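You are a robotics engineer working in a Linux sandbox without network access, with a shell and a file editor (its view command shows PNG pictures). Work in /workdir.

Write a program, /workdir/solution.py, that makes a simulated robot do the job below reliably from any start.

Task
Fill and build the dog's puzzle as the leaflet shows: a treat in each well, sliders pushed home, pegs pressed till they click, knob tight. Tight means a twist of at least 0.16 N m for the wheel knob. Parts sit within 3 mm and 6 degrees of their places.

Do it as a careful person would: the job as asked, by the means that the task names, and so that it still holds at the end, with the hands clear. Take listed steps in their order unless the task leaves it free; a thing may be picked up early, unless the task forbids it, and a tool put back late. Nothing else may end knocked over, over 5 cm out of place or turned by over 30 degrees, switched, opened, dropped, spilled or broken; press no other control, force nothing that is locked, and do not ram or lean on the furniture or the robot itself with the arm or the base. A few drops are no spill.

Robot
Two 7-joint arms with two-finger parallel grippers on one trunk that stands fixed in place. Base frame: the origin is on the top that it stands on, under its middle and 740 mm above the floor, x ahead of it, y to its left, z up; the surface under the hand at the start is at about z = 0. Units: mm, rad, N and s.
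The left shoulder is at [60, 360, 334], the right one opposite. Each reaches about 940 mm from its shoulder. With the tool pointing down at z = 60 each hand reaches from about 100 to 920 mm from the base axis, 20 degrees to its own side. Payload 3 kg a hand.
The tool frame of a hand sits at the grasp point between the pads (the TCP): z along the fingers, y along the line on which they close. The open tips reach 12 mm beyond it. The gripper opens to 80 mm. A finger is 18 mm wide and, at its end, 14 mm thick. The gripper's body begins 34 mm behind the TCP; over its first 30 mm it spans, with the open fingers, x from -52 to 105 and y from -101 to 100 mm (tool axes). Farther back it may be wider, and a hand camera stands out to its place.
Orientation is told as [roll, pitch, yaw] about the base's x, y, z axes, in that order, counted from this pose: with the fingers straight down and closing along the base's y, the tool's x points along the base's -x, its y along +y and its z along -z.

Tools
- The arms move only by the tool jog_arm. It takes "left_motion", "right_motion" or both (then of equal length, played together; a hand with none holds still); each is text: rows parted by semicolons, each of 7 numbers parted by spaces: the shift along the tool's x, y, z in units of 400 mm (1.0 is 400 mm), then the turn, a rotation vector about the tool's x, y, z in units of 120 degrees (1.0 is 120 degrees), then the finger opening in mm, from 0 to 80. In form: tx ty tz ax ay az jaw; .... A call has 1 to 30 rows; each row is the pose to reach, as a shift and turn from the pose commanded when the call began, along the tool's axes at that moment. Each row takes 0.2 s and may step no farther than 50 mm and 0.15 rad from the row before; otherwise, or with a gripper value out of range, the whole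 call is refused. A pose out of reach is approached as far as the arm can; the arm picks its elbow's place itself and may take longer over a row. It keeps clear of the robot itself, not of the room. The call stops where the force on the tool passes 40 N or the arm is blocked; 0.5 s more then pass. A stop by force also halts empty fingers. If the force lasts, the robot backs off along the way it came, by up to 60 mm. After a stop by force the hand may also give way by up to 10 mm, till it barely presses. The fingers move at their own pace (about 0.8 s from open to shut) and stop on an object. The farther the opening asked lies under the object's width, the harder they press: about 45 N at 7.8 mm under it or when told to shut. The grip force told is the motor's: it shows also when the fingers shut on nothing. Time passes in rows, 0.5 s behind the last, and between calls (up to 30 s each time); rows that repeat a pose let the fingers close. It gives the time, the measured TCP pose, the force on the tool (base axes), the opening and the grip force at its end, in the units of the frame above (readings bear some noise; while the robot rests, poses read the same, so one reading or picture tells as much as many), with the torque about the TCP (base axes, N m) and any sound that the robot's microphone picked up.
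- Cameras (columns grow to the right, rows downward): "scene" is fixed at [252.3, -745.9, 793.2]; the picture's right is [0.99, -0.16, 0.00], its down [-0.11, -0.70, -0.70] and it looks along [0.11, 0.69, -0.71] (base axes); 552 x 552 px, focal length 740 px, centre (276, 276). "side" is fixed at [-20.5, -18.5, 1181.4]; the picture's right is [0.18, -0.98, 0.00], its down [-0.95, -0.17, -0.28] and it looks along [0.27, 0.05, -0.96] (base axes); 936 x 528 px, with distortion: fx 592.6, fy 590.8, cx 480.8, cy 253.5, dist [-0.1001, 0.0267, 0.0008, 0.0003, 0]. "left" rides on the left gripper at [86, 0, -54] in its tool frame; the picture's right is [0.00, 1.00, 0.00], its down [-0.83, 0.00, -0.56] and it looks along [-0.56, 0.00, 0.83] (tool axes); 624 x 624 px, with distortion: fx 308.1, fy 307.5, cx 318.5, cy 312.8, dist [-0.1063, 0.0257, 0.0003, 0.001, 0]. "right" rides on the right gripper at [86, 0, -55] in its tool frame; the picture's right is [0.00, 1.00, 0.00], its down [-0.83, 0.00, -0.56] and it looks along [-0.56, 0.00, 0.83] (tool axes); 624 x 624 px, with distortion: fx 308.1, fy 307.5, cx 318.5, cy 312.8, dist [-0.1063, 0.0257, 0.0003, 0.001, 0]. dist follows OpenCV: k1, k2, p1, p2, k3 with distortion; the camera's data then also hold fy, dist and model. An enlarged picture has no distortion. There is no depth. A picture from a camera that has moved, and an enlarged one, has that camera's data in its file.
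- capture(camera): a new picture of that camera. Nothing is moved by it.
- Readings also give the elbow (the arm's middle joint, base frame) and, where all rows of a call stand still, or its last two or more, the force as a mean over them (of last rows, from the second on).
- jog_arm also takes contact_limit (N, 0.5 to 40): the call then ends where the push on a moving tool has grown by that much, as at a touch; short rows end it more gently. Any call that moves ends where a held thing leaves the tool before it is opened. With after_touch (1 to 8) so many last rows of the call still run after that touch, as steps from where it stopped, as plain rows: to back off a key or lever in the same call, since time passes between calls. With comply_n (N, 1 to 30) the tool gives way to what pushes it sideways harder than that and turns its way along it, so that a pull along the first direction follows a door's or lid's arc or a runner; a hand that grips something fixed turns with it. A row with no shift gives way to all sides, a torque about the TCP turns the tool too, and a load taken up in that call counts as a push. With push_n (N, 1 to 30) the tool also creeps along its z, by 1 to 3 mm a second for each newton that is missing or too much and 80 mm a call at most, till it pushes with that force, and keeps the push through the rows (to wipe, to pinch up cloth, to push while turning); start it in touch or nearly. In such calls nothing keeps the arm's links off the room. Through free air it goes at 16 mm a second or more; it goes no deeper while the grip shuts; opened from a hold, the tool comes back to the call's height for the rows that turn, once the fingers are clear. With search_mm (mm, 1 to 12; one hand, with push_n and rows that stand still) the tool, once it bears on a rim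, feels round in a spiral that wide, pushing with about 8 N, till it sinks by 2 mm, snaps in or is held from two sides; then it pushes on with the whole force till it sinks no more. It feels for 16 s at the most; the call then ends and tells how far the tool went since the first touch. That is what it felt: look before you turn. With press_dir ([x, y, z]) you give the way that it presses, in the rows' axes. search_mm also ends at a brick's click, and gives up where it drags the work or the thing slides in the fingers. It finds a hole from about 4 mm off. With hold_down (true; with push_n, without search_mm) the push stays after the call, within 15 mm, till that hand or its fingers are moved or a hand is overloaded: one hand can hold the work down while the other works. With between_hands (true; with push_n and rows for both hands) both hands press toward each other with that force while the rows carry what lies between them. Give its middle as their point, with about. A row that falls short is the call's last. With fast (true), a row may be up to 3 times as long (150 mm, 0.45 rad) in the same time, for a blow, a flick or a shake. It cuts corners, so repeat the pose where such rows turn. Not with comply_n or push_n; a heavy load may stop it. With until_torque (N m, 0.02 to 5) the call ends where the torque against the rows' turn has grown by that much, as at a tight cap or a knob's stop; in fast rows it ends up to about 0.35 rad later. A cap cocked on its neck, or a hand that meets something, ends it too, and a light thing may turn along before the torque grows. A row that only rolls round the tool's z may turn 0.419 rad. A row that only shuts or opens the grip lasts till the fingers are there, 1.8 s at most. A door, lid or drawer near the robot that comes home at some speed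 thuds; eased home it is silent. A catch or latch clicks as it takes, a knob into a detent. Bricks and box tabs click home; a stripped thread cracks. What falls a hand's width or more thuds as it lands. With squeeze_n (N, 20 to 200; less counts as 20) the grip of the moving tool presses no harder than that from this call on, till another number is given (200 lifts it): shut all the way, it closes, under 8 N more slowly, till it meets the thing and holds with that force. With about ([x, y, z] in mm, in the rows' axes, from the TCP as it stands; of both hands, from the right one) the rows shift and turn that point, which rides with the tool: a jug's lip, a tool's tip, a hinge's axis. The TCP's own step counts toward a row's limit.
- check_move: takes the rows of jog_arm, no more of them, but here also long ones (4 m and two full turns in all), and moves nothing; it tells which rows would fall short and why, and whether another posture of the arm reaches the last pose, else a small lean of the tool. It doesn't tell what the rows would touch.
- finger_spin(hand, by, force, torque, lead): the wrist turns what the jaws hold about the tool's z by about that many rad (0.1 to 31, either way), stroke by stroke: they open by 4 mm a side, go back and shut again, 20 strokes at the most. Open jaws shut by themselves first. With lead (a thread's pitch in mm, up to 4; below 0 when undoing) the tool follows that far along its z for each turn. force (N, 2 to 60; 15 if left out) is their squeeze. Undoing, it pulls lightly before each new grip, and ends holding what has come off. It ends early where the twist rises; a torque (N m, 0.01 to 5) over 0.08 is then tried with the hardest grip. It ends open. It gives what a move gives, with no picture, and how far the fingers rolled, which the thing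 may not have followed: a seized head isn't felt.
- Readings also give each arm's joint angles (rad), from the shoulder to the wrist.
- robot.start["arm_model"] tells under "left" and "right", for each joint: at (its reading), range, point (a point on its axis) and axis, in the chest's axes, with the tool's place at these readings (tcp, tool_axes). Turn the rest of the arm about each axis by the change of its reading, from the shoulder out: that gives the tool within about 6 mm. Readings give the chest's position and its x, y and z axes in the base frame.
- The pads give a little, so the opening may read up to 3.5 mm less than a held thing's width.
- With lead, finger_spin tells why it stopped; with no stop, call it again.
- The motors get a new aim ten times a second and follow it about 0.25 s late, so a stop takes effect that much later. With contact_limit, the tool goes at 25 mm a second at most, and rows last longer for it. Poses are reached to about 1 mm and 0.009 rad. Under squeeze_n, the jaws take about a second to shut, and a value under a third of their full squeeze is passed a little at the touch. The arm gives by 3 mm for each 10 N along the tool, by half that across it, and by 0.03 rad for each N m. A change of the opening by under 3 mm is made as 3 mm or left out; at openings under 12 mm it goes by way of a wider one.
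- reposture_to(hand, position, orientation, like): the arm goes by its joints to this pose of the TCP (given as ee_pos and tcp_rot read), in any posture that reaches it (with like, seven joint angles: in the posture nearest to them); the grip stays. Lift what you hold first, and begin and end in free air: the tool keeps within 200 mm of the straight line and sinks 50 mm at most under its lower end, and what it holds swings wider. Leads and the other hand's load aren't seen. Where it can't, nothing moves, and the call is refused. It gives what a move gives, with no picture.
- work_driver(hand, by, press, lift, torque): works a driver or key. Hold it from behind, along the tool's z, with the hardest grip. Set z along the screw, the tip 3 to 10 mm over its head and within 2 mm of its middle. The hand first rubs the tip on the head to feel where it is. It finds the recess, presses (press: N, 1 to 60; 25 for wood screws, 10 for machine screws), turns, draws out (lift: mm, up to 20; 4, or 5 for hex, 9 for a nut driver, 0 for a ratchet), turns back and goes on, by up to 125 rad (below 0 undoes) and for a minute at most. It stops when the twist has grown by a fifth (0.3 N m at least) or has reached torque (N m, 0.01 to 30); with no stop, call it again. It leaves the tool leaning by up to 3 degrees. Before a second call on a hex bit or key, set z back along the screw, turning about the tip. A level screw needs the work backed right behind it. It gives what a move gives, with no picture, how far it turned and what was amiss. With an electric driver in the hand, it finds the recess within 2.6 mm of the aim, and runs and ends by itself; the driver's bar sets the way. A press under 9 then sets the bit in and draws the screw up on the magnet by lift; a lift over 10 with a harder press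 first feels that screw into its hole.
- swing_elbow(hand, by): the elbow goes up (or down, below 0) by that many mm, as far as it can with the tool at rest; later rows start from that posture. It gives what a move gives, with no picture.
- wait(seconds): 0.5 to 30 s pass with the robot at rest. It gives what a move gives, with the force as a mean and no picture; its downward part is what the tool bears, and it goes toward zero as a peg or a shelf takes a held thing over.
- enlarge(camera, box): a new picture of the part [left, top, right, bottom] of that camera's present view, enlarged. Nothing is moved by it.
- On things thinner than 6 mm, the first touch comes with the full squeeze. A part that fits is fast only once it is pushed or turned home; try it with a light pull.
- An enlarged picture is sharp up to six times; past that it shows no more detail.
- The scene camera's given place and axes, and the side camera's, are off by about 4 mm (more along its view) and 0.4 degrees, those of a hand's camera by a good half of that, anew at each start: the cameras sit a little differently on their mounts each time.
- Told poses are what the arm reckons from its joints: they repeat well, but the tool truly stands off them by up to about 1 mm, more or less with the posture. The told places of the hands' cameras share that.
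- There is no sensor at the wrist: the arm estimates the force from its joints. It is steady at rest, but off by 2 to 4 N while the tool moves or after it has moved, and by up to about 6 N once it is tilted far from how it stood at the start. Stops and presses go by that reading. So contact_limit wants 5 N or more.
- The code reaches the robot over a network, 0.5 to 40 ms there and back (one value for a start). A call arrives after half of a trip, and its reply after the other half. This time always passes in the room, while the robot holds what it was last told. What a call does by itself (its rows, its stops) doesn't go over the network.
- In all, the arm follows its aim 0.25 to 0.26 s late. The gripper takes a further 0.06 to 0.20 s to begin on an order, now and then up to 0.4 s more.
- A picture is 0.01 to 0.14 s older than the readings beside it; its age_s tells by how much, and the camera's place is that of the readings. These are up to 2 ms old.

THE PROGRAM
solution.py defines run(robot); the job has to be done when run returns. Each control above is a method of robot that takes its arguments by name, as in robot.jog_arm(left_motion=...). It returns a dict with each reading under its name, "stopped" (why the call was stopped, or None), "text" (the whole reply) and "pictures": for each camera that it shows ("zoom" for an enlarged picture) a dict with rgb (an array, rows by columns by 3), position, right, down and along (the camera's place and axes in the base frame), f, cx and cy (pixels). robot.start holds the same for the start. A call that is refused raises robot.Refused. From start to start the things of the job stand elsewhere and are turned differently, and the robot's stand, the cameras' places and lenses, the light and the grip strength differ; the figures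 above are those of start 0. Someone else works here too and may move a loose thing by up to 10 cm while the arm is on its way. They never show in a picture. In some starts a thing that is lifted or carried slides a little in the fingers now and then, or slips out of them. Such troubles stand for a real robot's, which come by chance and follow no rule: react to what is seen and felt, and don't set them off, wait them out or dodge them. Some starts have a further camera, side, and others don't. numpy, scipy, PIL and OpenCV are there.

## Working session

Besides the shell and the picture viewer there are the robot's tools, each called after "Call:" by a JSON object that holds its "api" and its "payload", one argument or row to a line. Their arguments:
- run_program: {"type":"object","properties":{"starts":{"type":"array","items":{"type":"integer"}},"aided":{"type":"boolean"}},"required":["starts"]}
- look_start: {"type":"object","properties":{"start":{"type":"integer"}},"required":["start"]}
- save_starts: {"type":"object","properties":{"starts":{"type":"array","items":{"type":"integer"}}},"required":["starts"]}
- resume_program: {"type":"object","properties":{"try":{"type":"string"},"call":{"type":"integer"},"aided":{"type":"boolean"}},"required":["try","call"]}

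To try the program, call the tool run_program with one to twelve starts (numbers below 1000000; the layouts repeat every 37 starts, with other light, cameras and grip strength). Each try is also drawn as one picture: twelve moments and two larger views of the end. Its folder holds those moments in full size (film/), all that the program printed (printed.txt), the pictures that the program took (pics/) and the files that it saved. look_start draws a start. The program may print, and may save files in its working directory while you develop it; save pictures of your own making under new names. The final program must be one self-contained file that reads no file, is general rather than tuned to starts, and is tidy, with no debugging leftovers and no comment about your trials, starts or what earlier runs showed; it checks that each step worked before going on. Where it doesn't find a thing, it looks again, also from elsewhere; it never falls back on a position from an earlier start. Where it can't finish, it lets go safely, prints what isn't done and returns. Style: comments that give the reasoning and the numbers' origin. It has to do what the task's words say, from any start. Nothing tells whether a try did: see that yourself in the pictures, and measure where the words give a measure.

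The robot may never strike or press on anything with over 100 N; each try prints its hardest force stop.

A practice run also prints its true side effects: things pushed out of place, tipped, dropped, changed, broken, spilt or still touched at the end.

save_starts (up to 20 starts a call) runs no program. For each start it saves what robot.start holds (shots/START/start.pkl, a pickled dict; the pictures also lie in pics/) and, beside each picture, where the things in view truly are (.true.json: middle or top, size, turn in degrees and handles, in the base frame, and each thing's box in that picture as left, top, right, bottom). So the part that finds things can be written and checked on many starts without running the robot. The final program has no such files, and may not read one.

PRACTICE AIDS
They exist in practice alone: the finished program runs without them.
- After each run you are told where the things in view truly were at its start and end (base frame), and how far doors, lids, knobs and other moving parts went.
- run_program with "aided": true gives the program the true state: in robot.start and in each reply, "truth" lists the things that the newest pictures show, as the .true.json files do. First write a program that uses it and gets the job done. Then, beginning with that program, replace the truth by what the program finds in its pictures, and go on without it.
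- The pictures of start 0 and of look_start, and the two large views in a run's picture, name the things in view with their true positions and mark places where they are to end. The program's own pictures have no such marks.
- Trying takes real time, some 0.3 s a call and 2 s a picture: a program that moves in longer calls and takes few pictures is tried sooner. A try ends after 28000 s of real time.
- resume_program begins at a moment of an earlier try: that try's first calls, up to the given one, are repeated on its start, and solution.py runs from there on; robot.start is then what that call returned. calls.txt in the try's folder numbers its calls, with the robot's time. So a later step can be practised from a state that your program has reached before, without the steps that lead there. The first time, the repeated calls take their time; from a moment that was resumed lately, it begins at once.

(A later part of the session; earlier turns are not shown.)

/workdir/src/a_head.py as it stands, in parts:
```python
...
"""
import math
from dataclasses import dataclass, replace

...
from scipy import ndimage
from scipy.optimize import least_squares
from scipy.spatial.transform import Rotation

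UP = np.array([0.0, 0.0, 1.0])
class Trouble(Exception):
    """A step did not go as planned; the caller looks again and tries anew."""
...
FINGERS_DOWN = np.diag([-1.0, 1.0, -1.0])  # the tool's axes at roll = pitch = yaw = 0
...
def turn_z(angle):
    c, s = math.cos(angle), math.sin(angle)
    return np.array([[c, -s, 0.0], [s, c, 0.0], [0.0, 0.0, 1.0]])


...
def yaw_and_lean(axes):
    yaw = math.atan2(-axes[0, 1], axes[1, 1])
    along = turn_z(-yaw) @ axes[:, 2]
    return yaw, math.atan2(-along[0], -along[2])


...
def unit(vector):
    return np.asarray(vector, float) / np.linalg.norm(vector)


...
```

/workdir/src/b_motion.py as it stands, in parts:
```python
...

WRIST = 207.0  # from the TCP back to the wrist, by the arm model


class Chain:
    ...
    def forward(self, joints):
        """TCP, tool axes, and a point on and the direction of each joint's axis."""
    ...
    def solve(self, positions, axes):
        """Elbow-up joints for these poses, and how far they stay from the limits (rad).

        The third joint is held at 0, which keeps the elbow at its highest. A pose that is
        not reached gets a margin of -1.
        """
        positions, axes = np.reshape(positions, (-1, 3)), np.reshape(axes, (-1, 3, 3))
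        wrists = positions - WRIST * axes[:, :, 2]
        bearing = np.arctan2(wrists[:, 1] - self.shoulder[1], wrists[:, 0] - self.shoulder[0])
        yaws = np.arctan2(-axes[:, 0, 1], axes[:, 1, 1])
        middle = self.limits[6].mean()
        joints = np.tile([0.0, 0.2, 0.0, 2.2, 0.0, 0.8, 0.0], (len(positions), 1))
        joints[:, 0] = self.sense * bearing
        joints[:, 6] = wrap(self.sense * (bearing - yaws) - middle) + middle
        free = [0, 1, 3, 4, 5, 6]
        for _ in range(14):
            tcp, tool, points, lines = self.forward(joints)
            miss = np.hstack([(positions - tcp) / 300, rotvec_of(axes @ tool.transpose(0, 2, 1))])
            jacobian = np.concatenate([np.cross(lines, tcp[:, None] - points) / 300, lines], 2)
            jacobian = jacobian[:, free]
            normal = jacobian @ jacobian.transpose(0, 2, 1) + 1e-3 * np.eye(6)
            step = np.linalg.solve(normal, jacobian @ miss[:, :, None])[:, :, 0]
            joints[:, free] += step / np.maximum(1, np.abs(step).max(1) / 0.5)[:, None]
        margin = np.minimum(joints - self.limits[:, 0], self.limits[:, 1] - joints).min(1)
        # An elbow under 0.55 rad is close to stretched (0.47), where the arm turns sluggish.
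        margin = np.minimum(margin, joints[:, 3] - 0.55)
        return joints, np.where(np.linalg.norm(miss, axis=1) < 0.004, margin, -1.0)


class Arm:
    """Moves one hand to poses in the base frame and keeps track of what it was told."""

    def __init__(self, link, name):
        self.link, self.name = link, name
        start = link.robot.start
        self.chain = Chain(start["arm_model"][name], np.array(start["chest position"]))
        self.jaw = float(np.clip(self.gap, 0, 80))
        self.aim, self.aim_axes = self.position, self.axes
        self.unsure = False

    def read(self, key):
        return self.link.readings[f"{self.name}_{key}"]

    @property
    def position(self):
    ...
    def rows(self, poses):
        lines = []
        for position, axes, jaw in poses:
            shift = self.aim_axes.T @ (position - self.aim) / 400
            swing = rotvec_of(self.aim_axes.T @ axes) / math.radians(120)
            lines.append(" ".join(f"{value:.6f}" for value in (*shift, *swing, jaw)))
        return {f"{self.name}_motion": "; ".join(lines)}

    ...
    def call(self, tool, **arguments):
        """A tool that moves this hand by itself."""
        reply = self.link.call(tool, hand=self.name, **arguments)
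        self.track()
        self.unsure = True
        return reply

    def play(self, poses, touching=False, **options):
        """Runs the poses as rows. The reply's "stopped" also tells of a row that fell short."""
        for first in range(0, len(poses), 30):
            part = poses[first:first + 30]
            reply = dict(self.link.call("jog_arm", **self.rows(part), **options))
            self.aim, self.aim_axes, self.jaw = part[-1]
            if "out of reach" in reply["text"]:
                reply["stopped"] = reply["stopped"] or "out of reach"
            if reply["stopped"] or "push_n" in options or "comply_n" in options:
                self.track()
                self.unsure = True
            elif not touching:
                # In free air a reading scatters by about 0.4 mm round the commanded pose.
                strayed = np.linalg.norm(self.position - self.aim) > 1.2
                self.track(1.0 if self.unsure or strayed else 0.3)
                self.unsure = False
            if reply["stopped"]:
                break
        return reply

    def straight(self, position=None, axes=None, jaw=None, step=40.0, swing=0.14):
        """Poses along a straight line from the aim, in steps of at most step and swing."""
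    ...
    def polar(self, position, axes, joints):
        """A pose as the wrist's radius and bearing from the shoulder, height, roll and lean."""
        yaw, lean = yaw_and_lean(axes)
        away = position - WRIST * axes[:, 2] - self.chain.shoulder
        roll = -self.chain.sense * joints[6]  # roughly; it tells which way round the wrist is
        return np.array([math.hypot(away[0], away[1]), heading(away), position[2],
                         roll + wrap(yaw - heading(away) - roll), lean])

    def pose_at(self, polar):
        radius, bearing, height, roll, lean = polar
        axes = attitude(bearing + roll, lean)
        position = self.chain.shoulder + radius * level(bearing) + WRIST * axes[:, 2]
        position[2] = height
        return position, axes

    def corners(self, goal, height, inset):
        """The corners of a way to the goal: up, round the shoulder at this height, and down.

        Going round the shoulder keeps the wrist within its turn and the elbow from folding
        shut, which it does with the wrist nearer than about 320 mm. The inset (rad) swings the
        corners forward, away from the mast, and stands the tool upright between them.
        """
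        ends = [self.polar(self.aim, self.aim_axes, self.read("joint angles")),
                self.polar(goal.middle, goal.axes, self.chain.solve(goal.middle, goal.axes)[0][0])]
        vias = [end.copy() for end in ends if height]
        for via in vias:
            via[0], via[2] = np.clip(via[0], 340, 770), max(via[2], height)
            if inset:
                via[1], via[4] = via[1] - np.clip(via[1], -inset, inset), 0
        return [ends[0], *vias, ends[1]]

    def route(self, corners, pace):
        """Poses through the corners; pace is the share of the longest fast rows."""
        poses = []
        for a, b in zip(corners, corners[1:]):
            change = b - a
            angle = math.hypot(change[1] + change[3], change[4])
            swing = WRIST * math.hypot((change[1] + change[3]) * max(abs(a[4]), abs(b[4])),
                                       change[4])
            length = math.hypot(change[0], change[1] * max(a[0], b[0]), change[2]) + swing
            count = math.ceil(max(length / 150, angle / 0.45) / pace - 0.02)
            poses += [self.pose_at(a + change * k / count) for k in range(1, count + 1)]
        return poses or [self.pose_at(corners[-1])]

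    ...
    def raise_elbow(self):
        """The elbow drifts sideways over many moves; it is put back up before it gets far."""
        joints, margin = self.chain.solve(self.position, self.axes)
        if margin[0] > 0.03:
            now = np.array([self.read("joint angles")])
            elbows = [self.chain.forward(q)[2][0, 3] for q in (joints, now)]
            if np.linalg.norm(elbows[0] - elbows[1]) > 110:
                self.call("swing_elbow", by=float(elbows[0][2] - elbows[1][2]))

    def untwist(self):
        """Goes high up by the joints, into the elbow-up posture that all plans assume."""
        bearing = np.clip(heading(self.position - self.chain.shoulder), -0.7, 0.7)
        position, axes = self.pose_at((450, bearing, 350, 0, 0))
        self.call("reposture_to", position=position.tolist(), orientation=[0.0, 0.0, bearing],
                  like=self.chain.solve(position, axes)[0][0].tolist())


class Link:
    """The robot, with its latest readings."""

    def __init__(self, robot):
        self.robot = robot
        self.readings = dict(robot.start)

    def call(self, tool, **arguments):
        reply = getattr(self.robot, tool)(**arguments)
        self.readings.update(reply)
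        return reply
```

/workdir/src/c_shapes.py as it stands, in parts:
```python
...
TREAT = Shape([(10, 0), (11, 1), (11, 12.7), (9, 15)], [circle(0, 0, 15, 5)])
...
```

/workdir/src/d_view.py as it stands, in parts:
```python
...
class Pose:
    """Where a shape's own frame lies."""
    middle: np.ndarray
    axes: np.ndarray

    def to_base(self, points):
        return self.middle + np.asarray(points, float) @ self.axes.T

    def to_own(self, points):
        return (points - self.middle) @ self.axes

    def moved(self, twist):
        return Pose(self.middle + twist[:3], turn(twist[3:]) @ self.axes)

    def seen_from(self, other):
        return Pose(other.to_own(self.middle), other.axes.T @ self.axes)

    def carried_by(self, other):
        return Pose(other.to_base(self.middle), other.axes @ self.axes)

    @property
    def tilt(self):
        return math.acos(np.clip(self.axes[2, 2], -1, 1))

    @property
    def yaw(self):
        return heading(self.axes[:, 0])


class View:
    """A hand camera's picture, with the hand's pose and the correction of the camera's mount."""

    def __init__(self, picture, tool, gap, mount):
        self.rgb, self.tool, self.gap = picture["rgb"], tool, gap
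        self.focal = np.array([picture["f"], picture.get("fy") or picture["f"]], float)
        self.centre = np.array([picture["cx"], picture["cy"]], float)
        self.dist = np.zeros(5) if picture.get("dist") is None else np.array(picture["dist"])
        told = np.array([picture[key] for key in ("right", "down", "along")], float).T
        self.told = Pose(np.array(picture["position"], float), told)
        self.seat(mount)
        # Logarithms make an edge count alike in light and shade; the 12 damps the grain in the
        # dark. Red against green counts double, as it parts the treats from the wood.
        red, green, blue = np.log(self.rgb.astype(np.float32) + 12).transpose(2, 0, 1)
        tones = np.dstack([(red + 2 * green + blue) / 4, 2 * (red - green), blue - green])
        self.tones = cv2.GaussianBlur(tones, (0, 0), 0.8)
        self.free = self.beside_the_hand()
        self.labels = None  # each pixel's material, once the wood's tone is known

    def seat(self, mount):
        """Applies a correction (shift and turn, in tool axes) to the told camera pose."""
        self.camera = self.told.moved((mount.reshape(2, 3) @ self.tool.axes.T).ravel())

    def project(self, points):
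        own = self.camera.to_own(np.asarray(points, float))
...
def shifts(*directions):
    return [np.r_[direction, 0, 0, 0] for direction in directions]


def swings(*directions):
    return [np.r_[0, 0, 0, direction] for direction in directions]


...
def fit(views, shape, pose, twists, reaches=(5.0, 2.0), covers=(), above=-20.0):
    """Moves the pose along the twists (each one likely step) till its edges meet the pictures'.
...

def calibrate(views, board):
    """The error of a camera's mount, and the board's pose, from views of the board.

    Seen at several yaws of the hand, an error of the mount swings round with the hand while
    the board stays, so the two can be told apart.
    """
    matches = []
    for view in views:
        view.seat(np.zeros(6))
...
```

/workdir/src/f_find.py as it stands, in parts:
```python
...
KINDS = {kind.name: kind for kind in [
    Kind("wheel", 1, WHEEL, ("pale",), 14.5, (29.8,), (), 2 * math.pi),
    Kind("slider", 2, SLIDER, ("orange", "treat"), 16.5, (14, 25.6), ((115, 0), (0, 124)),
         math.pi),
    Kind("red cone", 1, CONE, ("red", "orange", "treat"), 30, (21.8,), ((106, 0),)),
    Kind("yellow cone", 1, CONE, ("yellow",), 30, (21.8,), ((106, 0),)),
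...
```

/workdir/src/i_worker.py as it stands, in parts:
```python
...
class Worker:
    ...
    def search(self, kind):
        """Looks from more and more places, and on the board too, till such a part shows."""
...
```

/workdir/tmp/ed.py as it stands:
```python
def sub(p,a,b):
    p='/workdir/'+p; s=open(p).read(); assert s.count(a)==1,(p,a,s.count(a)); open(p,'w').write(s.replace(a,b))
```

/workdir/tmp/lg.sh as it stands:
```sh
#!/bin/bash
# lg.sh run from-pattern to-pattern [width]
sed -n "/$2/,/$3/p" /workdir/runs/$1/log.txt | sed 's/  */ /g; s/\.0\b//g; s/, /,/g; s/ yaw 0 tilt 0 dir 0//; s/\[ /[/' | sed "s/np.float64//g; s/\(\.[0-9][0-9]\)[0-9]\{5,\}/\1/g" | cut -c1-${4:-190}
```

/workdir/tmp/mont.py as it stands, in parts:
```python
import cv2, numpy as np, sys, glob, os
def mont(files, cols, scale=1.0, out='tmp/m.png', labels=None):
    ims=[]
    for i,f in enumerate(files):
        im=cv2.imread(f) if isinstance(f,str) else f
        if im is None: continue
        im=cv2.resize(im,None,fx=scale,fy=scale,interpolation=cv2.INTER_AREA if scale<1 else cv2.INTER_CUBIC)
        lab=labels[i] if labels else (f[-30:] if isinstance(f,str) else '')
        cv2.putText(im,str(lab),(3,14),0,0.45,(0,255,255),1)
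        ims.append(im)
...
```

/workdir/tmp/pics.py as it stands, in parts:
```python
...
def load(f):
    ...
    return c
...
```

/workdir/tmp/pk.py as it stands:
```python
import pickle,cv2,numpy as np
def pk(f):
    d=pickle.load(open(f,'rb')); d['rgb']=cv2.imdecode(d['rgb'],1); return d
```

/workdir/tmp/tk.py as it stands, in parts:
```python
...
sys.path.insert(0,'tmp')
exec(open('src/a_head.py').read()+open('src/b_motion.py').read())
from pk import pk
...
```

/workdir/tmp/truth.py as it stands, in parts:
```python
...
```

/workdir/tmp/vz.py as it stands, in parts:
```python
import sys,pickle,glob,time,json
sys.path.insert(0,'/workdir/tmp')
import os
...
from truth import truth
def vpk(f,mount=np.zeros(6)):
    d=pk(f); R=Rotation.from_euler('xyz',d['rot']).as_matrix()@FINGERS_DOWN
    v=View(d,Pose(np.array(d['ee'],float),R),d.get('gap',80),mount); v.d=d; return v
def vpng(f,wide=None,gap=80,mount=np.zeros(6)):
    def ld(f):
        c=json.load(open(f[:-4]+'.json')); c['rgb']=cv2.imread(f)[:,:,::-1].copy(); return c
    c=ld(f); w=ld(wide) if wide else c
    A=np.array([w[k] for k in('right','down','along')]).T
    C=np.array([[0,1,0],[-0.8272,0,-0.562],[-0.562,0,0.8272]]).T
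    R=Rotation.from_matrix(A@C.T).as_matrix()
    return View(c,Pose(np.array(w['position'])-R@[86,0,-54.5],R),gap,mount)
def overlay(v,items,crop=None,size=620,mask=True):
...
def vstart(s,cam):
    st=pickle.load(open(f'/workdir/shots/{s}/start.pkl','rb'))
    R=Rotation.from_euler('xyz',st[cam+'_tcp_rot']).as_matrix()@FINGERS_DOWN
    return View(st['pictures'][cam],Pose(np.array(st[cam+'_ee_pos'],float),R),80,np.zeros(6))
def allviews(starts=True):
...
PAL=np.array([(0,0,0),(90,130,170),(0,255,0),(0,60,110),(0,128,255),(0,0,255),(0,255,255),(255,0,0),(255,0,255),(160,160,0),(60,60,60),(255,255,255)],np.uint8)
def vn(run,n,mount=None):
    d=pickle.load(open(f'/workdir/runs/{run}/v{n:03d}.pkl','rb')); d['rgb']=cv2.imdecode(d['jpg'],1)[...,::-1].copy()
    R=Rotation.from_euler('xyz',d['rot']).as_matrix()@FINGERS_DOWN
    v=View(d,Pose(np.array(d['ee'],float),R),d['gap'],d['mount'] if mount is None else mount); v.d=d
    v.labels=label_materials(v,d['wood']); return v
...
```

```bash
cd /workdir; cp -r src tmp/src_019; cd tmp; cat > ed1.py <<'E'
from ed import sub
B='src/b_motion.py'
sub(B,'''        return joints, np.where(np.linalg.norm(miss, axis=1) < 0.004, margin, -1.0)
''','''        return joints, np.where(np.linalg.norm(miss, axis=1) < 0.004, margin, -1.0)

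    def strain(self, joints):
        """How likely the robot is to balk at these postures: 0 for easy ones, about 1 for bad.

        The bounds are where check_move begins to object: the wrist close to the mast or to the
        other arm's shoulder, bent across the forearm, or rolled far round while it reaches over
        to the other side, where the robot swings the elbow into the mast to spare the last joint.
        """
        tcp, _, points, _ = self.forward(joints)
        arm = np.stack([points[:, [3, 5]].mean(1), points[:, 5], points[:, 6], tcp], 1)[..., :2]
        mast = np.linalg.norm(arm, axis=2).min(1)
        other = np.linalg.norm(arm[:, 1:3] - self.shoulder[:2] * [1, -1], axis=2).min(1)
        across = np.interp(joints[:, 0], (0.3, 0.8), (0, 1))
        return (np.interp(mast, (60, 130), (1, 0)) + np.interp(other, (195, 245), (1, 0))
                + np.interp(abs(joints[:, 4]), (1.0, 2.0), (0, 0.6))
                + np.interp(joints[:, 6], (-2.6, -1.9), (1, 0)) * across)
''')
sub(B,'''    @property
    def force(self):
        return np.array(self.read("contact_force"), float)
''','''    @property
    def joints(self):
        return np.array(self.read("joint angles"), float)

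    @property
    def twist(self):
        """How far the shoulder or the wrist is turned out of the posture that plans assume."""
        return max(abs(self.joints[2]), abs(self.joints[4]) - 0.8)
''')
sub(B,'''        """Runs the poses as rows. The reply's "stopped" also tells of a row that fell short."""''',
'''        """Runs the poses as rows. The reply's "stopped" also tells of a row that fell short."""''')
sub(B,'''                reply["stopped"] = reply["stopped"] or "out of reach"''','''                reply["stopped"] = reply["stopped"] or OUT_OF_REACH''')
sub(B,'''            if "out of reach" in reply["text"]:''','''            if OUT_OF_REACH in reply["text"]:''')
sub(B,'''WRIST = 207.0  # from the TCP back to the wrist, by the arm model
''','''WRIST = 207.0  # from the TCP back to the wrist, by the arm model
OUT_OF_REACH = "out of reach"
''')
sub(B,'''self.polar(self.aim, self.aim_axes, self.read("joint angles")),''','''self.polar(self.aim, self.aim_axes, self.joints),''')
sub(B,'''        poses = []
        for a, b in zip(corners, corners[1:]):''','''        poses = []
        if abs(self.aim_axes[2, 1]) > 0.03:  # the corners have the closing line level
            poses = [pose[:2] for pose in self.straight(*self.pose_at(corners[0]))]
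        for a, b in zip(corners, corners[1:]):''')
sub(B,'''            now = np.array([self.read("joint angles")])
            elbows = [self.chain.forward(q)[2][0, 3] for q in (joints, now)]''','''            elbows = self.chain.forward(np.array([joints[0], self.joints]))[2][:, 3]''')
s=open('/workdir/'+B).read(); a=s.index('    def untwist(self):'); b=s.index('\n\nclass Link')
open('/workdir/'+B,'w').write(s[:a]+'''    def untwist(self):
        """Goes by the joints into the elbow-up posture, high over the table and straight ahead.

        The robot refuses to change its posture by much at once, so this takes small steps:
        first up, then round, then the wrist. The upper arm keeps a slant, as its roll can't be
        steered while it stands upright.
        """
        slant = math.copysign(0.35, self.joints[1])
        home = np.array([0, slant, 0, 1.5, 0, math.pi - 1.5 - slant, 0])
        for group in ([1, 3], [0, 2], [4, 5, 6]):
            start, goal = self.joints, self.joints
            goal[group] = home[group]
            steps = np.linspace(start, goal, math.ceil(abs(goal - start).max() / 0.4) + 1)[1:]
            for joints, position, axes in zip(steps, *self.chain.forward(steps)[:2]):
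                orientation = Rotation.from_matrix(axes @ FINGERS_DOWN).as_euler("xyz")
                with contextlib.suppress(self.link.robot.Refused):  # the next step may get through
                    self.call("reposture_to", position=position.tolist(),
                              orientation=orientation.tolist(), like=joints.tolist())
'''+s[b:])
sub('src/a_head.py','import math\n','import contextlib\nimport math\n')
sub('src/a_head.py','from scipy.optimize import least_squares\n','')

D='src/d_view.py'
sub(D,'''    """A hand camera's picture, with the hand's pose and the correction of the camera's mount."""

    def __init__(self, picture, tool, gap, mount):''','''    """A hand camera's picture, with the hand's pose and, once it is known, the camera's seat."""

    def __init__(self, picture, tool, gap, seat=None):''')
sub(D,'''        told = np.array([picture[key] for key in ("right", "down", "along")], float).T
        self.told = Pose(np.array(picture["position"], float), told)
        self.seat(mount)
''','''        self.camera = Pose(np.array(picture["position"]) if seat is None else tool.to_base(seat),
                           np.array([picture[key] for key in ("right", "down", "along")]).T)
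''')
sub(D,'''    def seat(self, mount):
        """Applies a correction (shift and turn, in tool axes) to the told camera pose."""
        self.camera = self.told.moved((mount.reshape(2, 3) @ self.tool.axes.T).ravel())

''','')
s=open('/workdir/'+D).read(); a=s.index('def calibrate(views, board):')
open('/workdir/'+D,'w').write(s[:a]+'''class OpenFingers:
    """The edges that a hand's camera sees of its own fingers, wide open (tool frame)."""

    ENDS = np.array([[(7.3, 50.2, -4.6), (7.3, 50.2, 10.8)], [(7.3, 41, 10.9), (7.3, 50, 10.9)],
                     [(7.3, 55.5, -4.6), (7.3, 55.5, 10.8)], [(7.3, 56.9, -4.6), (7.3, 65.9, -17.8)],
                     [(7.3, 48.9, -4.6), (-10.7, 48.9, -4.6)],
                     [(-10.7, 41, -4.1), (-10.7, 48, -4.1)],
                     [(-10.7, 48.6, -4.6), (-10.7, 57, -20.8)]])

    def edges(self, _eye):
        lines = np.vstack([self.ENDS, self.ENDS * [1, -1, 1]])
        return (np.vstack([np.linspace(a, b, 11)[1:-1] for a, b in lines]),
                np.repeat([unit(b - a) for a, b in lines], 9, axis=0))


def camera_seat(view):
    """Where the camera sits in the tool's frame.

    Its told place is off by about 2 mm. Measured against the fingers, most of the error of its
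    told axes drops out as well, since the work is about as far off as they are.
    """
    view.free[:] = 1
    tool, score = fit([view], OpenFingers(), view.tool, shifts(*2.5 * view.tool.axes.T), (7, 3, 1.5))
    if score < 0.6:
        raise Trouble("a camera doesn't make out its own fingers")
    return tool.to_own(view.camera.middle)

''')
E
python3 ed1.py; cat ed.py; cat > k4.py <<'E'
from vz0 import *
for run in ['017_start20','017_start9','018_start0','018_start17','019_start2']:
    s=int(run.split('start')[1]); out=[]
    for h in('left','right'):
        v=vstart(s,h); r=[camera_seat(v)]
        for n in range(1,30):
            if not os.path.exists(f'/workdir/runs/{run}/v{n:03d}.pkl'): break
            d=pickle.load(open(f'/workdir/runs/{run}/v{n:03d}.pkl','rb'))
            if d['hand']==h and d['f']<330 and d['gap']>79.5:
                try: r.append(camera_seat(vn(run,n)))
                except Trouble: print('fail',n)
        r=np.array(r); print(run,h,len(r),r[0].round(1),r[1].round(1),r.mean(0).round(1),r.std(0).round(2))
E
sed -e 's/def vpk(f,mount=np.zeros(6))/def vpk(f,mount=None)/; s/,80,np.zeros(6))/,80)/; s/gap=80,mount=np.zeros(6)/gap=80,mount=None/' -e "s/d\['mount'\] if mount is None else mount/d.get('seat') if mount is None else mount/" vz.py > vz0.py; cp vz0.py vz.py; python3 k4.py
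```

```text
def sub(p,a,b):
    p='/workdir/'+p; s=open(p).read(); assert s.count(a)==1,(p,a,s.count(a)); open(p,'w').write(s.replace(a,b))
017_start20 left 7 [ 86.2  -0.1 -54.8] [ 86.2  -0.2 -54.9] [ 86.2  -0.2 -54.8] [0.04 0.06 0.05]
017_start20 right 7 [ 86.3  -1.9 -56.2] [ 86.3  -2.1 -56.5] [ 86.3  -1.9 -56.3] [0.09 0.12 0.16]
017_start9 left 24 [ 82.3   1.7 -52.9] [ 82.4   1.8 -52.9] [ 82.3   1.8 -52.9] [0.11 0.14 0.18]
017_start9 right 7 [ 87.8  -1.3 -55.6] [ 87.7  -1.4 -55.7] [ 87.8  -1.3 -55.6] [0.03 0.07 0.06]
018_start0 left 5 [ 83.1   2.4 -53.8] [ 83.1   2.3 -53.8] [ 83.1   2.3 -53.8] [0.09 0.09 0.14]
018_start0 right 7 [ 86.5  -1.2 -51.6] [ 86.4  -0.9 -51.8] [ 86.6  -1.2 -51.6] [0.09 0.09 0.09]
018_start17 left 6 [ 82.3  -1.8 -54.2] [ 82.4  -1.6 -54.2] [ 82.4  -1.6 -54.2] [0.04 0.11 0.04]
018_start17 right 7 [ 82.4  -0.2 -50.8] [ 82.2   0.  -51.4] [ 82.4  -0.1 -51. ] [0.07 0.06 0.17]
019_start2 left 5 [ 87.7  -1.9 -57.8] [ 87.7  -1.9 -57.7] [ 87.7  -1.9 -57.8] [0.05 0.05 0.11]
019_start2 right 7 [ 83.9   2.  -53.9] [ 83.8   2.  -54.3] [ 84.    1.9 -53.9] [0.11 0.08 0.17]
```

```bash
cd /workdir; for s in 2 9; do tmp/lg.sh 019_start$s '==== knob' '==== first slider' 330 | grep -v "locate\|plan\|board" | tail -12; done; grep -h "measure" runs/019_start*/log.txt | awk '{k=$6; if($6 ~ /first|second|red|yellow|blue/){k=$7; s=$8; c=$9} else if ($6=="treat"){s=$8;c=$9} else {s=$7;c=$8}; a[k]=a[k]" "s"/"c} END{for(k in a) print k,a[k]}'; grep -h "measure" runs/019_start17/log.txt | sed 's/  */ /g' | cut -c1-170
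```

```text
[254.8] call finger_spin right {'by': 3,'force': 15,'torque': 0.25,'lead': 1.25} fingers rolled: 3.002 | strokes: 3 at [394.3,-119.9,84.7] F [0.1,-0.7,-0.2] q3 0.18
[255.7] note v100 measure knob 0.67 1 [-1.3,38,79.5]
[257.4] approach right [393.7,-119.2,88.4] yaw -15 lean -0 hover 148.4 cost 0.15 ok q3 0.22
[260.3] lower right err [0.1,0.4,0.5] F [-0.2,-0.2,-1.3]
[325.2] call finger_spin right {'by': 31,'force': 15,'torque': 0.25,'lead': 1.25} fingers rolled: 16.581 | strokes: 6 at [394.1,-120.6,85.7] F [0.6,-1.1,0.1] q3 0.02
[325.2] note v101 spin fingers rolled: 16.581 | strokes: 6 [0.6,-1.3,-2.7]
[390.5] call finger_spin right {'by': 31,'force': 15,'torque': 0.25,'lead': 1.25} fingers rolled: 15.708 | strokes: 6 at [393.8,-120.7,82] F [0.6,-1.1,-0.3] q3 -0
[390.5] note v101 spin fingers rolled: 15.708 | strokes: 6 [0.3,-1.4,-6.4]
[415.7] call finger_spin right {'by': 31,'force': 15,'torque': 0.25,'lead': 1.25} fingers rolled: 2.339 | strokes: 3 | stopped: the twist at the wrist rose to the torque asked for at [393.8,-120.4,81.1] F [-0.1,-0.1,0.3] q3 0.26
[415.7] note v101 spin fingers rolled: 2.339 | strokes: 3 | stopped: the twist at the wrist rose to the torque asked for [0.3,-1.1,-7.3]
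[416.6] note v103 measure knob 0.78 1 [0.5,38.8,71.5]
[416.6] ==== first slider attempt 0 call 246
[289.7] note v119 measure knob 0.75 1 [-2,39.9,79.5]
[294.8] call swing_elbow right {'by': 39.72} at [319.1,-688.3,352] F [1.1,1,-1.5] q3 -0.4
[298.4] approach right [323.2,123.1,88.4] yaw 90 lean -0 hover 148.4 cost 0.64 ok q3 0.44
[302.3] lower right err [-0.3,0.2,-0.3] F [-0.6,-0.3,-0.4]
[369.9] call finger_spin right {'by': 31,'force': 15,'torque': 0.25,'lead': 1.25} fingers rolled: 18.5 | strokes: 7 at [323,122.8,83.4] F [1.1,1.9,-0.2] q3 -0.38
[369.9] note v120 spin fingers rolled: 18.5 | strokes: 7 [0,1.1,-5]
[435.6] call finger_spin right {'by': 31,'force': 15,'torque': 0.25,'lead': 1.25} fingers rolled: 15.708 | strokes: 6 at [323.1,122.7,80.4] F [1.8,1.7,0.6] q3 -0.36
[435.6] note v120 spin fingers rolled: 15.708 | strokes: 6 [0.1,1,-8]
[458] call finger_spin right {'by': 31,'force': 15,'torque': 0.25,'lead': 1.25} fingers rolled: 0.035 | strokes: 2 | stopped: the twist at the wrist rose to the torque asked for at [323,122.6,80.2] F [0.8,0.8,-1.1] q3 0.22
[458] note v120 spin fingers rolled: 0.035 | strokes: 2 | stopped: the twist at the wrist rose to the torque asked for [0,0.9,-8.2]
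[459] note v122 measure knob 0.81 1 [0,40.8,71.5]
[459] ==== first slider attempt 0 call 288
on  its/way:
treat  0.9/1.0 0.91/0.97 0.91/0.99 0.93/0.97 0.89/0.66 0.95/1.0 0.91/1.0 0.68/0.26 0.85/1.0 0.95/1.0 0.58/0.38 0.97/1.0 0.64/0.83 0.94/1.0 0.65/0.53 0.91/1.0 0.95/1.0 0.92/1.0 0.89/0.99 0.94/0.99 0.91/1.0 0.91/1.0 0.95/1.0 0.81/0.84 0.96/1.0 0.89/1.0 0.85/1.0 0.94/1.0 0.97/1.0 0.87/1.0 0.95/1.0
{}  heard:/snap
{'fast':  True}/stopped True}/stopped
wheel  0.58/1.0 0.53/1.0 0.58/0.92
cone  0.81/1.0 0.72/1.0 0.75/1.0 0.83/1.0 0.73/1.0 0.73/1.0
knob  0.67/1.0 0.78/1.0 0.75/1.0 0.81/1.0
peg  0.67/1.0 0.84/1.0 0.74/1.0 0.8/1.0 0.71/1.0 heard:/snap 0.75/1.0 0.77/1.0 0.81/1.0
slider  0.74/1.0 0.69/1.0 0.79/1.0 0.63/1.0 0.78/1.0 0.65/1.0 0.75/1.0 0.66/1.0
{'push_n':  8,/'search_mm': 8,/'search_mm': 8,/'search_mm': 8,/'search_mm':
collar  0.9/0.82 0.87/0.82 0.87/0.89
[ 62.9] note v58 measure treat 1 0.68 0.26 [2.1, 71.2, 16.0] yaw 0.0 tilt 0 dir 0 ([278.0, -234.0, 16.0], 32.0, 0)
[ 80.2] note v66 measure treat 2 0.85 1.0 [-24.7, 25.3, 16.0] yaw -0.0 tilt 0 dir 0 ([299.0, -192.0, 16.0], 180.0, 0)
[ 97.0] note v72 measure treat 3 0.95 1.0 [23.7, 24.4, 16.0] yaw -0.0 tilt 0 dir 0 ([251.0, -195.0, 16.0], 116.0, 0)
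[ 118.8] note v78 measure treat 4 0.58 0.38 [-117.1, 65.9, 16.0] yaw -0.0 tilt 0 dir 0 ([391.0, -222.0, 16.0], -32.0, 0)
[ 137.4] note v86 measure treat 5 0.97 1.0 [116.4, 61.4, 16.0] yaw -0.0 tilt 0 dir 0 ([162.0, -238.0, 16.0], 18.0, 0)
[ 178.4] note v99 measure treat 6 0.64 0.83 [-52.3, -67.4, 16.0] yaw -0.0 tilt 0 dir 0 ([321.0, -100.0, 19.0], 98.0, 90)
[ 195.1] note v105 measure treat 7 0.94 1.0 [0.5, -65.2, 16.0] yaw -0.0 tilt 0 dir 0 ([268.0, -102.0, 16.0], -92.0, 0)
[ 261.7] note v126 measure treat 8 0.65 0.53 [52.8, -66.5, 16.0] yaw -0.0 tilt 0 dir 0 ([216.0, -113.0, 16.0], -35.0, 0)
[ 283.9] note v136 measure wheel 0.58 1.0 [-0.4, 41.2, 42.0] yaw -0.2 tilt 0 dir 0 ([277.0, -209.0, 42.0], -176.0, 0)
[ 342.3] note v170 measure collar 0.9 0.82 [-0.7, 40.9, 57.5] yaw -0.0 tilt 0 dir 0 ([277.0, -208.0, 58.0], -111.0, 0)
```

```bash
cd /workdir/tmp; python3 - <<'E'
from vz import *
ims=[];lb=[]
for n in(58,78,99,126,66):
    v=vn('019_start17',n); ims.append(cv2.resize(v.rgb[...,::-1],(300,300))); lb.append(cv2.resize(PAL[v.labels],(300,300),interpolation=0))
cv2.imwrite('o.png',np.vstack([np.hstack(ims),np.hstack(lb)]))
E
cd ..; tmp/lg.sh 019_start17 '==== treat 6' '==== treat 7' 200 | tail -9
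```

```text
[171.1] call swing_elbow left {'by': 50.90} at [327.1,-93.8,107.2] F [2,-0.4,0] q3 0.44
[172.1] approach left [332.1,-96.5,47.4] yaw -165 lean -36 hover 107.4 cost 2.51 ok q3 0.36
[172.1] board [95] [274.3,-168] -175.81 score 0.73 moved [0.2,-0.9] [([274,-168,37],-176,0)]
[172.1] load v96 [0.2,1.1,15.6] change [0,0.6,0] [0,-0.1,0] score 0.83 base [323.6,-99.9,94.3] yaw -74.6 tilt 0 dir 38 [([329,-98,94],115,12)]
[174.9] lower left err [0,-0.6,1.8] F [0.3,-0.4,6.4]
[177.2] board [97] [274.9,-167.4] -175.79 score 0.69 moved [0.6,0.6] [([274,-168,37],-176,0)]
[178.4] board [98] [273.4,-168.6] -175.78 score 0.78 moved [-1.4,-1.2] [([274,-168,37],-176,0)]
[178.4] note v99 measure treat 6 0.64 0.83 [-52.3,-67.4,16] yaw -0 tilt 0 dir 0 ([321,-100,19],98,90)
[178.4] ==== treat 7 attempt 0 call 187
```

View /workdir/tmp/o.png

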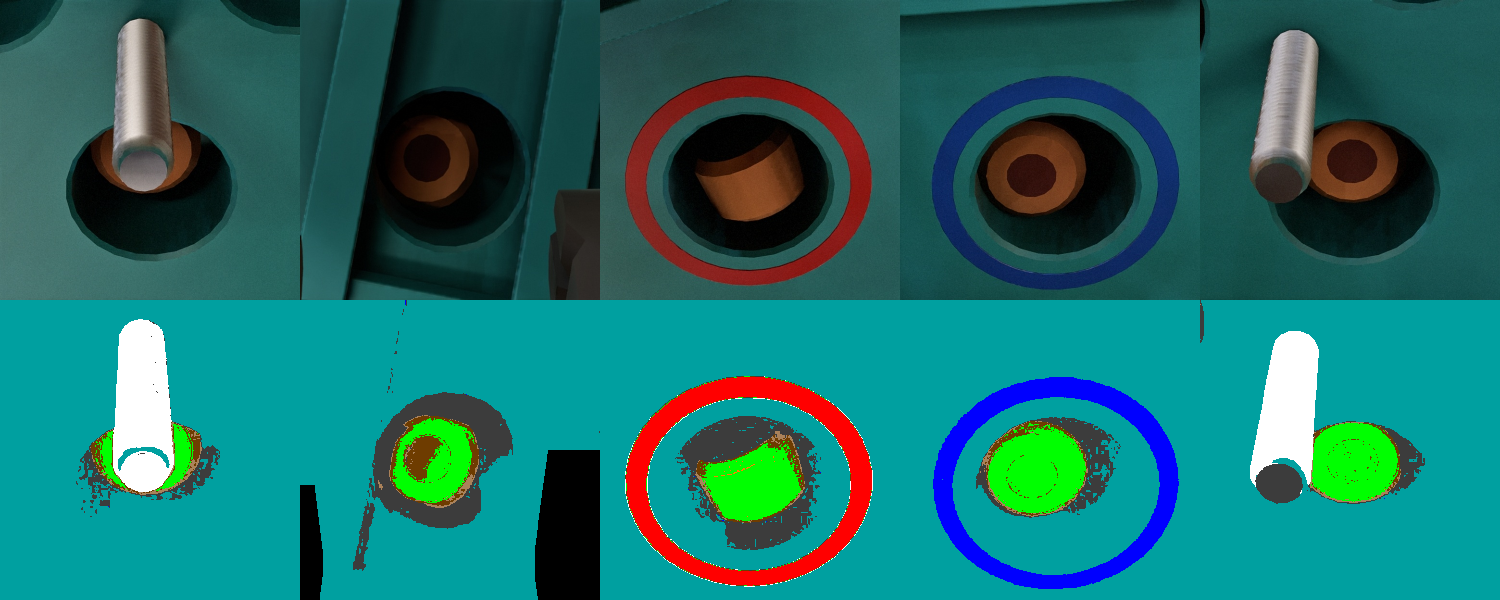

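```bash
cd /workdir/tmp; cat > k5.py <<'E'
from vz import *
import re
def cases():
    for s in(0,2,9,17):
        run=f'019_start{s}'; kind=None; seats={h:camera_seat(vstart(s,h)) for h in('left','right')}
        for l in open(f'/workdir/runs/{run}/log.txt'):
            m=re.search(r'grip (.*?) gap',l)
            if m: kind=m[1]
            m=re.search(r'load v(\d+) .*base (\[.*?\]) yaw (\S+) tilt (\S+) dir (\S+) \[\((\[.*?\]), (\S+), (\S+)\)\]',l)
            if m and float(m[8])<(20 if (s,m[1])==(17,'96') else 1) and np.linalg.norm(np.array(eval(m[6]))-eval(m[2]))<12:
                v=vn(run,int(m[1])); v=vn(run,int(m[1]),seats[v.d['hand']])
                yield s,int(m[1]),KINDS[kind],v,Pose(np.array(eval(m[6]),float),turn_z(math.radians(float(m[3])) if KINDS[kind].period else 0))
def see(v,shape,prior,gain=0.03):
    y=v.tool.axes[:,1]; sight=unit(prior.middle-v.camera.middle)
    across=shifts(2*np.cross(y,sight),0.4*y); turns=swings(0.1*y); deep=shifts(3*sight)
    pose,score=fit([v],shape,prior,across,(3,1.5)); s0=score; tag='-'
    slid=np.linalg.norm(pose.middle-prior.middle)>1.5 or score<0.5
    trials=[('d',pose,across+deep),('t',pose,across+deep+turns)]
    if slid: trials+=[('s',prior.moved(np.r_[-sl*UP,sw*y]),across+deep+turns) for sl,sw in((5,0),(0,.3),(0,-.3))]
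    for t,start,fr in trials:
        p,sc=fit([v],shape,start,fr,(4,1.5) if t!='s' else (6,2))
        if sc>score+gain: pose,score,tag=p,sc,t
    return pose,score,s0,tag
if __name__=='__main__':
  res={}
  for s,n,k,v,P in cases():
    y=v.tool.axes[:,1]; sight=unit(P.middle-v.camera.middle); 
    for name,tw in(('true',np.zeros(6)),('deep+5',np.r_[5*sight,0,0,0]),('deep-5',np.r_[-5*sight,0,0,0]),('up4',np.r_[4*UP,0,0,0]),('tilt12',np.r_[0,0,0,0.21*y])):
        p,sc,s0,tag=see(v,k.shape,P.moved(tw)); e=p.middle-P.middle
        res.setdefault((k.name.split()[-1],name),[]).append((np.hypot(*e[:2]),abs(e[2]),math.degrees(p.tilt),sc,tag))
        if (s,n)==(17,96): print(name,e.round(1),round(math.degrees(p.tilt)),round(sc,2),round(s0,2),tag)
  for key,r in sorted(res.items()):
    a=np.array([x[:4] for x in r]); print(key,len(r),'xy',np.percentile(a[:,0],[50,90,100]).round(1),'z',np.percentile(a[:,1],[50,100]).round(1),'tilt',np.percentile(a[:,2],[50,90,100]).round(),'sc',np.percentile(a[:,3],[0,50]).round(2),''.join(x[4] for x in r))
E
time python3 k5.py
```

```text
true [-6.7 -2.1 -0.5] 0 0.83 0.76 d
deep+5 [-5.  -0.5 -0.4] 0 0.84 0.84 -
deep-5 [-1.5  0.2  0.3] 0 0.8 0.73 d
up4 [-6.2 -0.9 -0.5] 0 0.86 0.76 d
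tilt12 [-5.5 -1.4 -0.9] 3 0.78 0.75 t
('collar', 'deep+5') 5 xy [0.9 1.1 1.2] z [1.1 1.2] tilt [0. 0. 0.] sc [0.9  0.92] ddddd
('collar', 'deep-5') 5 xy [0.9 1.1 1.2] z [1.1 1.2] tilt [0. 0. 0.] sc [0.9  0.92] ddddd
('collar', 'tilt12') 5 xy [1.1 1.3 1.4] z [1.1 1.3] tilt [0. 1. 1.] sc [0.91 0.92] tsttt
('collar', 'true') 5 xy [0.9 1.3 1.4] z [1.  1.1] tilt [0. 0. 1.] sc [0.9  0.91] --dtd
('collar', 'up4') 5 xy [0.9 1.  1. ] z [0.6 5.2] tilt [ 0.  8. 13.] sc [0.7  0.72] d-td-
('cone', 'deep+5') 6 xy [0.9 1.2 1.5] z [0.4 1.4] tilt [0. 0. 1.] sc [0.8  0.84] dtdddd
('cone', 'deep-5') 6 xy [0.9 1.2 1.5] z [0.4 1.4] tilt [0. 1. 1.] sc [0.8  0.84] dtdtdd
('cone', 'tilt12') 6 xy [0.9 1.2 1.5] z [0.5 1.4] tilt [0. 1. 1.] sc [0.8  0.84] tttstt
('cone', 'true') 6 xy [0.9 1.3 1.5] z [0.3 1.1] tilt [0. 0. 0.] sc [0.77 0.83] -d--dd
('cone', 'up4') 6 xy [0.8 1.2 1.5] z [0.6 4.4] tilt [0. 1. 1.] sc [0.57 0.83] -tdddd
('slider', 'deep+5') 5 xy [0.8 1.9 2.6] z [0.9 5.1] tilt [0. 4. 5.] sc [0.73 0.78] s-dt-
('slider', 'deep-5') 5 xy [0.8 1.9 2. ] z [0.8 4.8] tilt [2. 4. 5.] sc [0.74 0.76] ttdt-
('slider', 'tilt12') 5 xy [1.4 2.5 3.1] z [0.9 6.3] tilt [ 5. 16. 24.] sc [0.73 0.76] tsttt
('slider', 'true') 5 xy [0.9 1.6 2. ] z [0.6 5.1] tilt [0. 4. 5.] sc [0.74 0.8 ] td-td
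('slider', 'up4') 5 xy [0.9 1.6 2. ] z [0.9 5.1] tilt [0. 4. 5.] sc [0.74 0.81] tddtd
('treat', 'deep+5') 27 xy [3.5 4.7 5.1] z [2.  3.5] tilt [0. 1. 2.] sc [0.84 0.9 ] d-tdddttdddtddtd---dd-d-t--
('treat', 'deep-5') 27 xy [3.  4.5 5.4] z [2.1 8.1] tilt [ 0.  0. 34.] sc [0.55 0.9 ] s-tddds-ddddddddddddd-ddddd
('treat', 'tilt12') 27 xy [3.3 4.4 5.7] z [2.  3.7] tilt [ 1. 12. 12.] sc [0.63 0.91] ttddtdt-tttttdtttsstt-ttttd
('treat', 'true') 27 xy [3.2 4.6 7. ] z [2.  3.1] tilt [0. 0. 2.] sc [0.83 0.91] ddtdddddddddddddddddddddddd
('treat', 'up4') 27 xy [3.2 4.6 6.3] z [2.  7.6] tilt [0. 1. 2.] sc [0.73 0.91] ddtdddddddddddtdddddddssdds
('wheel', 'deep+5') 4 xy [1.  1.6 1.8] z [0.3 0.7] tilt [0. 0. 0.] sc [0.65 0.69] dddd
('wheel', 'deep-5') 4 xy [1.  1.6 1.8] z [0.3 0.8] tilt [0. 0. 0.] sc [0.65 0.69] dddd
('wheel', 'tilt12') 4 xy [0.9 1.6 1.8] z [0.3 0.6] tilt [1. 1. 1.] sc [0.65 0.69] ttss
('wheel', 'true') 4 xy [0.9 1.6 1.8] z [0.3 0.8] tilt [0. 0. 0.] sc [0.65 0.69] ddd-
('wheel', 'up4') 4 xy [0.9 1.6 1.8] z [0.3 0.8] tilt [0. 0. 0.] sc [0.64 0.69] dddd
real	0m15.675s
user	0m15.265s
sys	0m0.565s
```

```bash
cd /workdir/tmp; cat > k6.py <<'E'
from k5 import *
C=[c for c in cases() if c[2].name=='treat']; ims=[]
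for s,n,k,v,P in C:
    y=v.tool.axes[:,1]; sight=unit(P.middle-v.camera.middle); across=shifts(2*np.cross(y,sight),2*y)
    p0,s0=fit([v],TREAT,P,across,(3,1.5)); p,sc=fit([v],TREAT,p0,across+shifts(3*sight),(3,1.5))
    print(s,n,v.d['hand'],round((p.middle-P.middle)@sight,1),(p0.middle-P.middle).round(1),round(s0,2),round(sc,2),'lean',round(math.degrees(yaw_and_lean(v.tool.axes)[1])),end=' | ')
    if len(ims)<6 and n%4==1: ims.append(overlay(v,[(TREAT,p0)],1.35,500,False))
cv2.imwrite('o.png',np.vstack([np.hstack(ims[:3]),np.hstack(ims[3:6])]))
E
python3 k6.py; grep -h '"round dog treat"' -A12 ../shots/0/pics/000_left.true.json | tr -d ' \n' | head -c 600
```

```text
0 37 left 3.4 [ 0.2 -0.6  0.4] 0.73 0.91 lean 0 | 0 43 left 2.3 [ 0.5  1.7 -0.6] 0.65 0.69 lean 0 | 0 49 left 3.2 [-0.3  0.   0.1] 0.73 0.85 lean 15 | 0 57 left 1.8 [ 0.2 -0.1  0.1] 0.8 0.9 lean 30 | 0 63 right 2.7 [-0.4 -1.2 -0. ] 0.76 0.89 lean 55 | 0 102 left 3.6 [-0.6 -0.4 -0.2] 0.74 0.88 lean 0 | 0 130 left 3.9 [-0.4 -0.2  0.6] 0.69 0.92 lean 0 | 2 36 left 4.1 [-0.3 -0.9  0.2] 0.67 0.91 lean 0 | 2 42 left 3.5 [-0.4 -0.4 -0.2] 0.79 0.92 lean 0 | 2 54 right 2.4 [ 0.5 -0.2  0.3] 0.75 0.87 lean 15 | 2 60 right 1.8 [ 0.3 -0.2  0.1] 0.78 0.88 lean 30 | 2 66 left 4.1 [ 0.1 -0.2  0.3] 0.74 0.92 lean 0 | 2 72 left 3.9 [-0.  -0.3  0.3] 0.76 0.9 lean 0 | 2 78 right 2.2 [-0.4  0.1 -0. ] 0.78 0.9 lean 30 | 9 39 left 3.6 [ 0.6 -0.7  1.1] 0.7 0.92 lean 0 | 9 45 left 1.9 [0.5 0.  0.4] 0.8 0.9 lean 15 | 9 51 right 4.3 [-0.3 -0.5 -0.4] 0.71 0.91 lean 0 | 9 59 right 3.9 [-0.6 -0.1 -0.9] 0.78 0.92 lean -15 | 9 65 left 4.0 [ 0.1 -0.3 -0.7] 0.73 0.89 lean -15 | 9 77 left 2.4 [ 0.3 -0.3  0.2] 0.74 0.91 lean 30 | 9 83 left 1.8 [0.2 0.  0.1] 0.83 0.92 lean 15 | 9 89 right 5.1 [ 0.7 -0.7  0.7] 0.65 0.91 lean -15 | 9 95 right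 3.1 [-0.1  0.1  0.1] 0.74 0.89 lean 16 | 17 56 left 4.2 [-0.4  0.5 -0.7] 0.66 0.92 lean 0 | 17 62 left 3.9 [0.1 1.  0.1] 0.74 0.93 lean 0 | 17 96 left 7.2 [ 1.1 -3.9 -0.4] 0.72 0.8 lean -36 | 17 121 right 5.1 [-0.6  0.8  0.5] 0.77 0.86 lean -28 | {"time_s":0.0,"things":[{"name":"puzzleboard","centre":[388.0,20.0,37.0],"size":[310.0,210.0,74.0],"yaw":-90.0,"tilt":0,"foot_top_z":[0.0,74.0],"box":[-7,-13,120,200]},{"name":"rounddogtreat","centre":[565.0,263.0,8.0],"size":[22.0,22.0,15.0],"yaw":44.0,"tilt":0,"foot_top_z":[0.0,15.0],"box":[194,240,217,262]},{"name":"rounddogtreat","centre":[369.0,200.0,11.0],"size":[22.0,22.0,15.0],"yaw":-3.0,"tilt":90,"foot_top_z":[-4.0,26.0],"box":[70,16,107,55]},{"name":"rounddogtreat","centre":[570.0,72.0,8.0],"size":[22.0,22.0,15.0],"yaw":163.0,"tilt":0,"foot_top_z":[0.0,15.0],"box":[42,249,66,270]},{"
```

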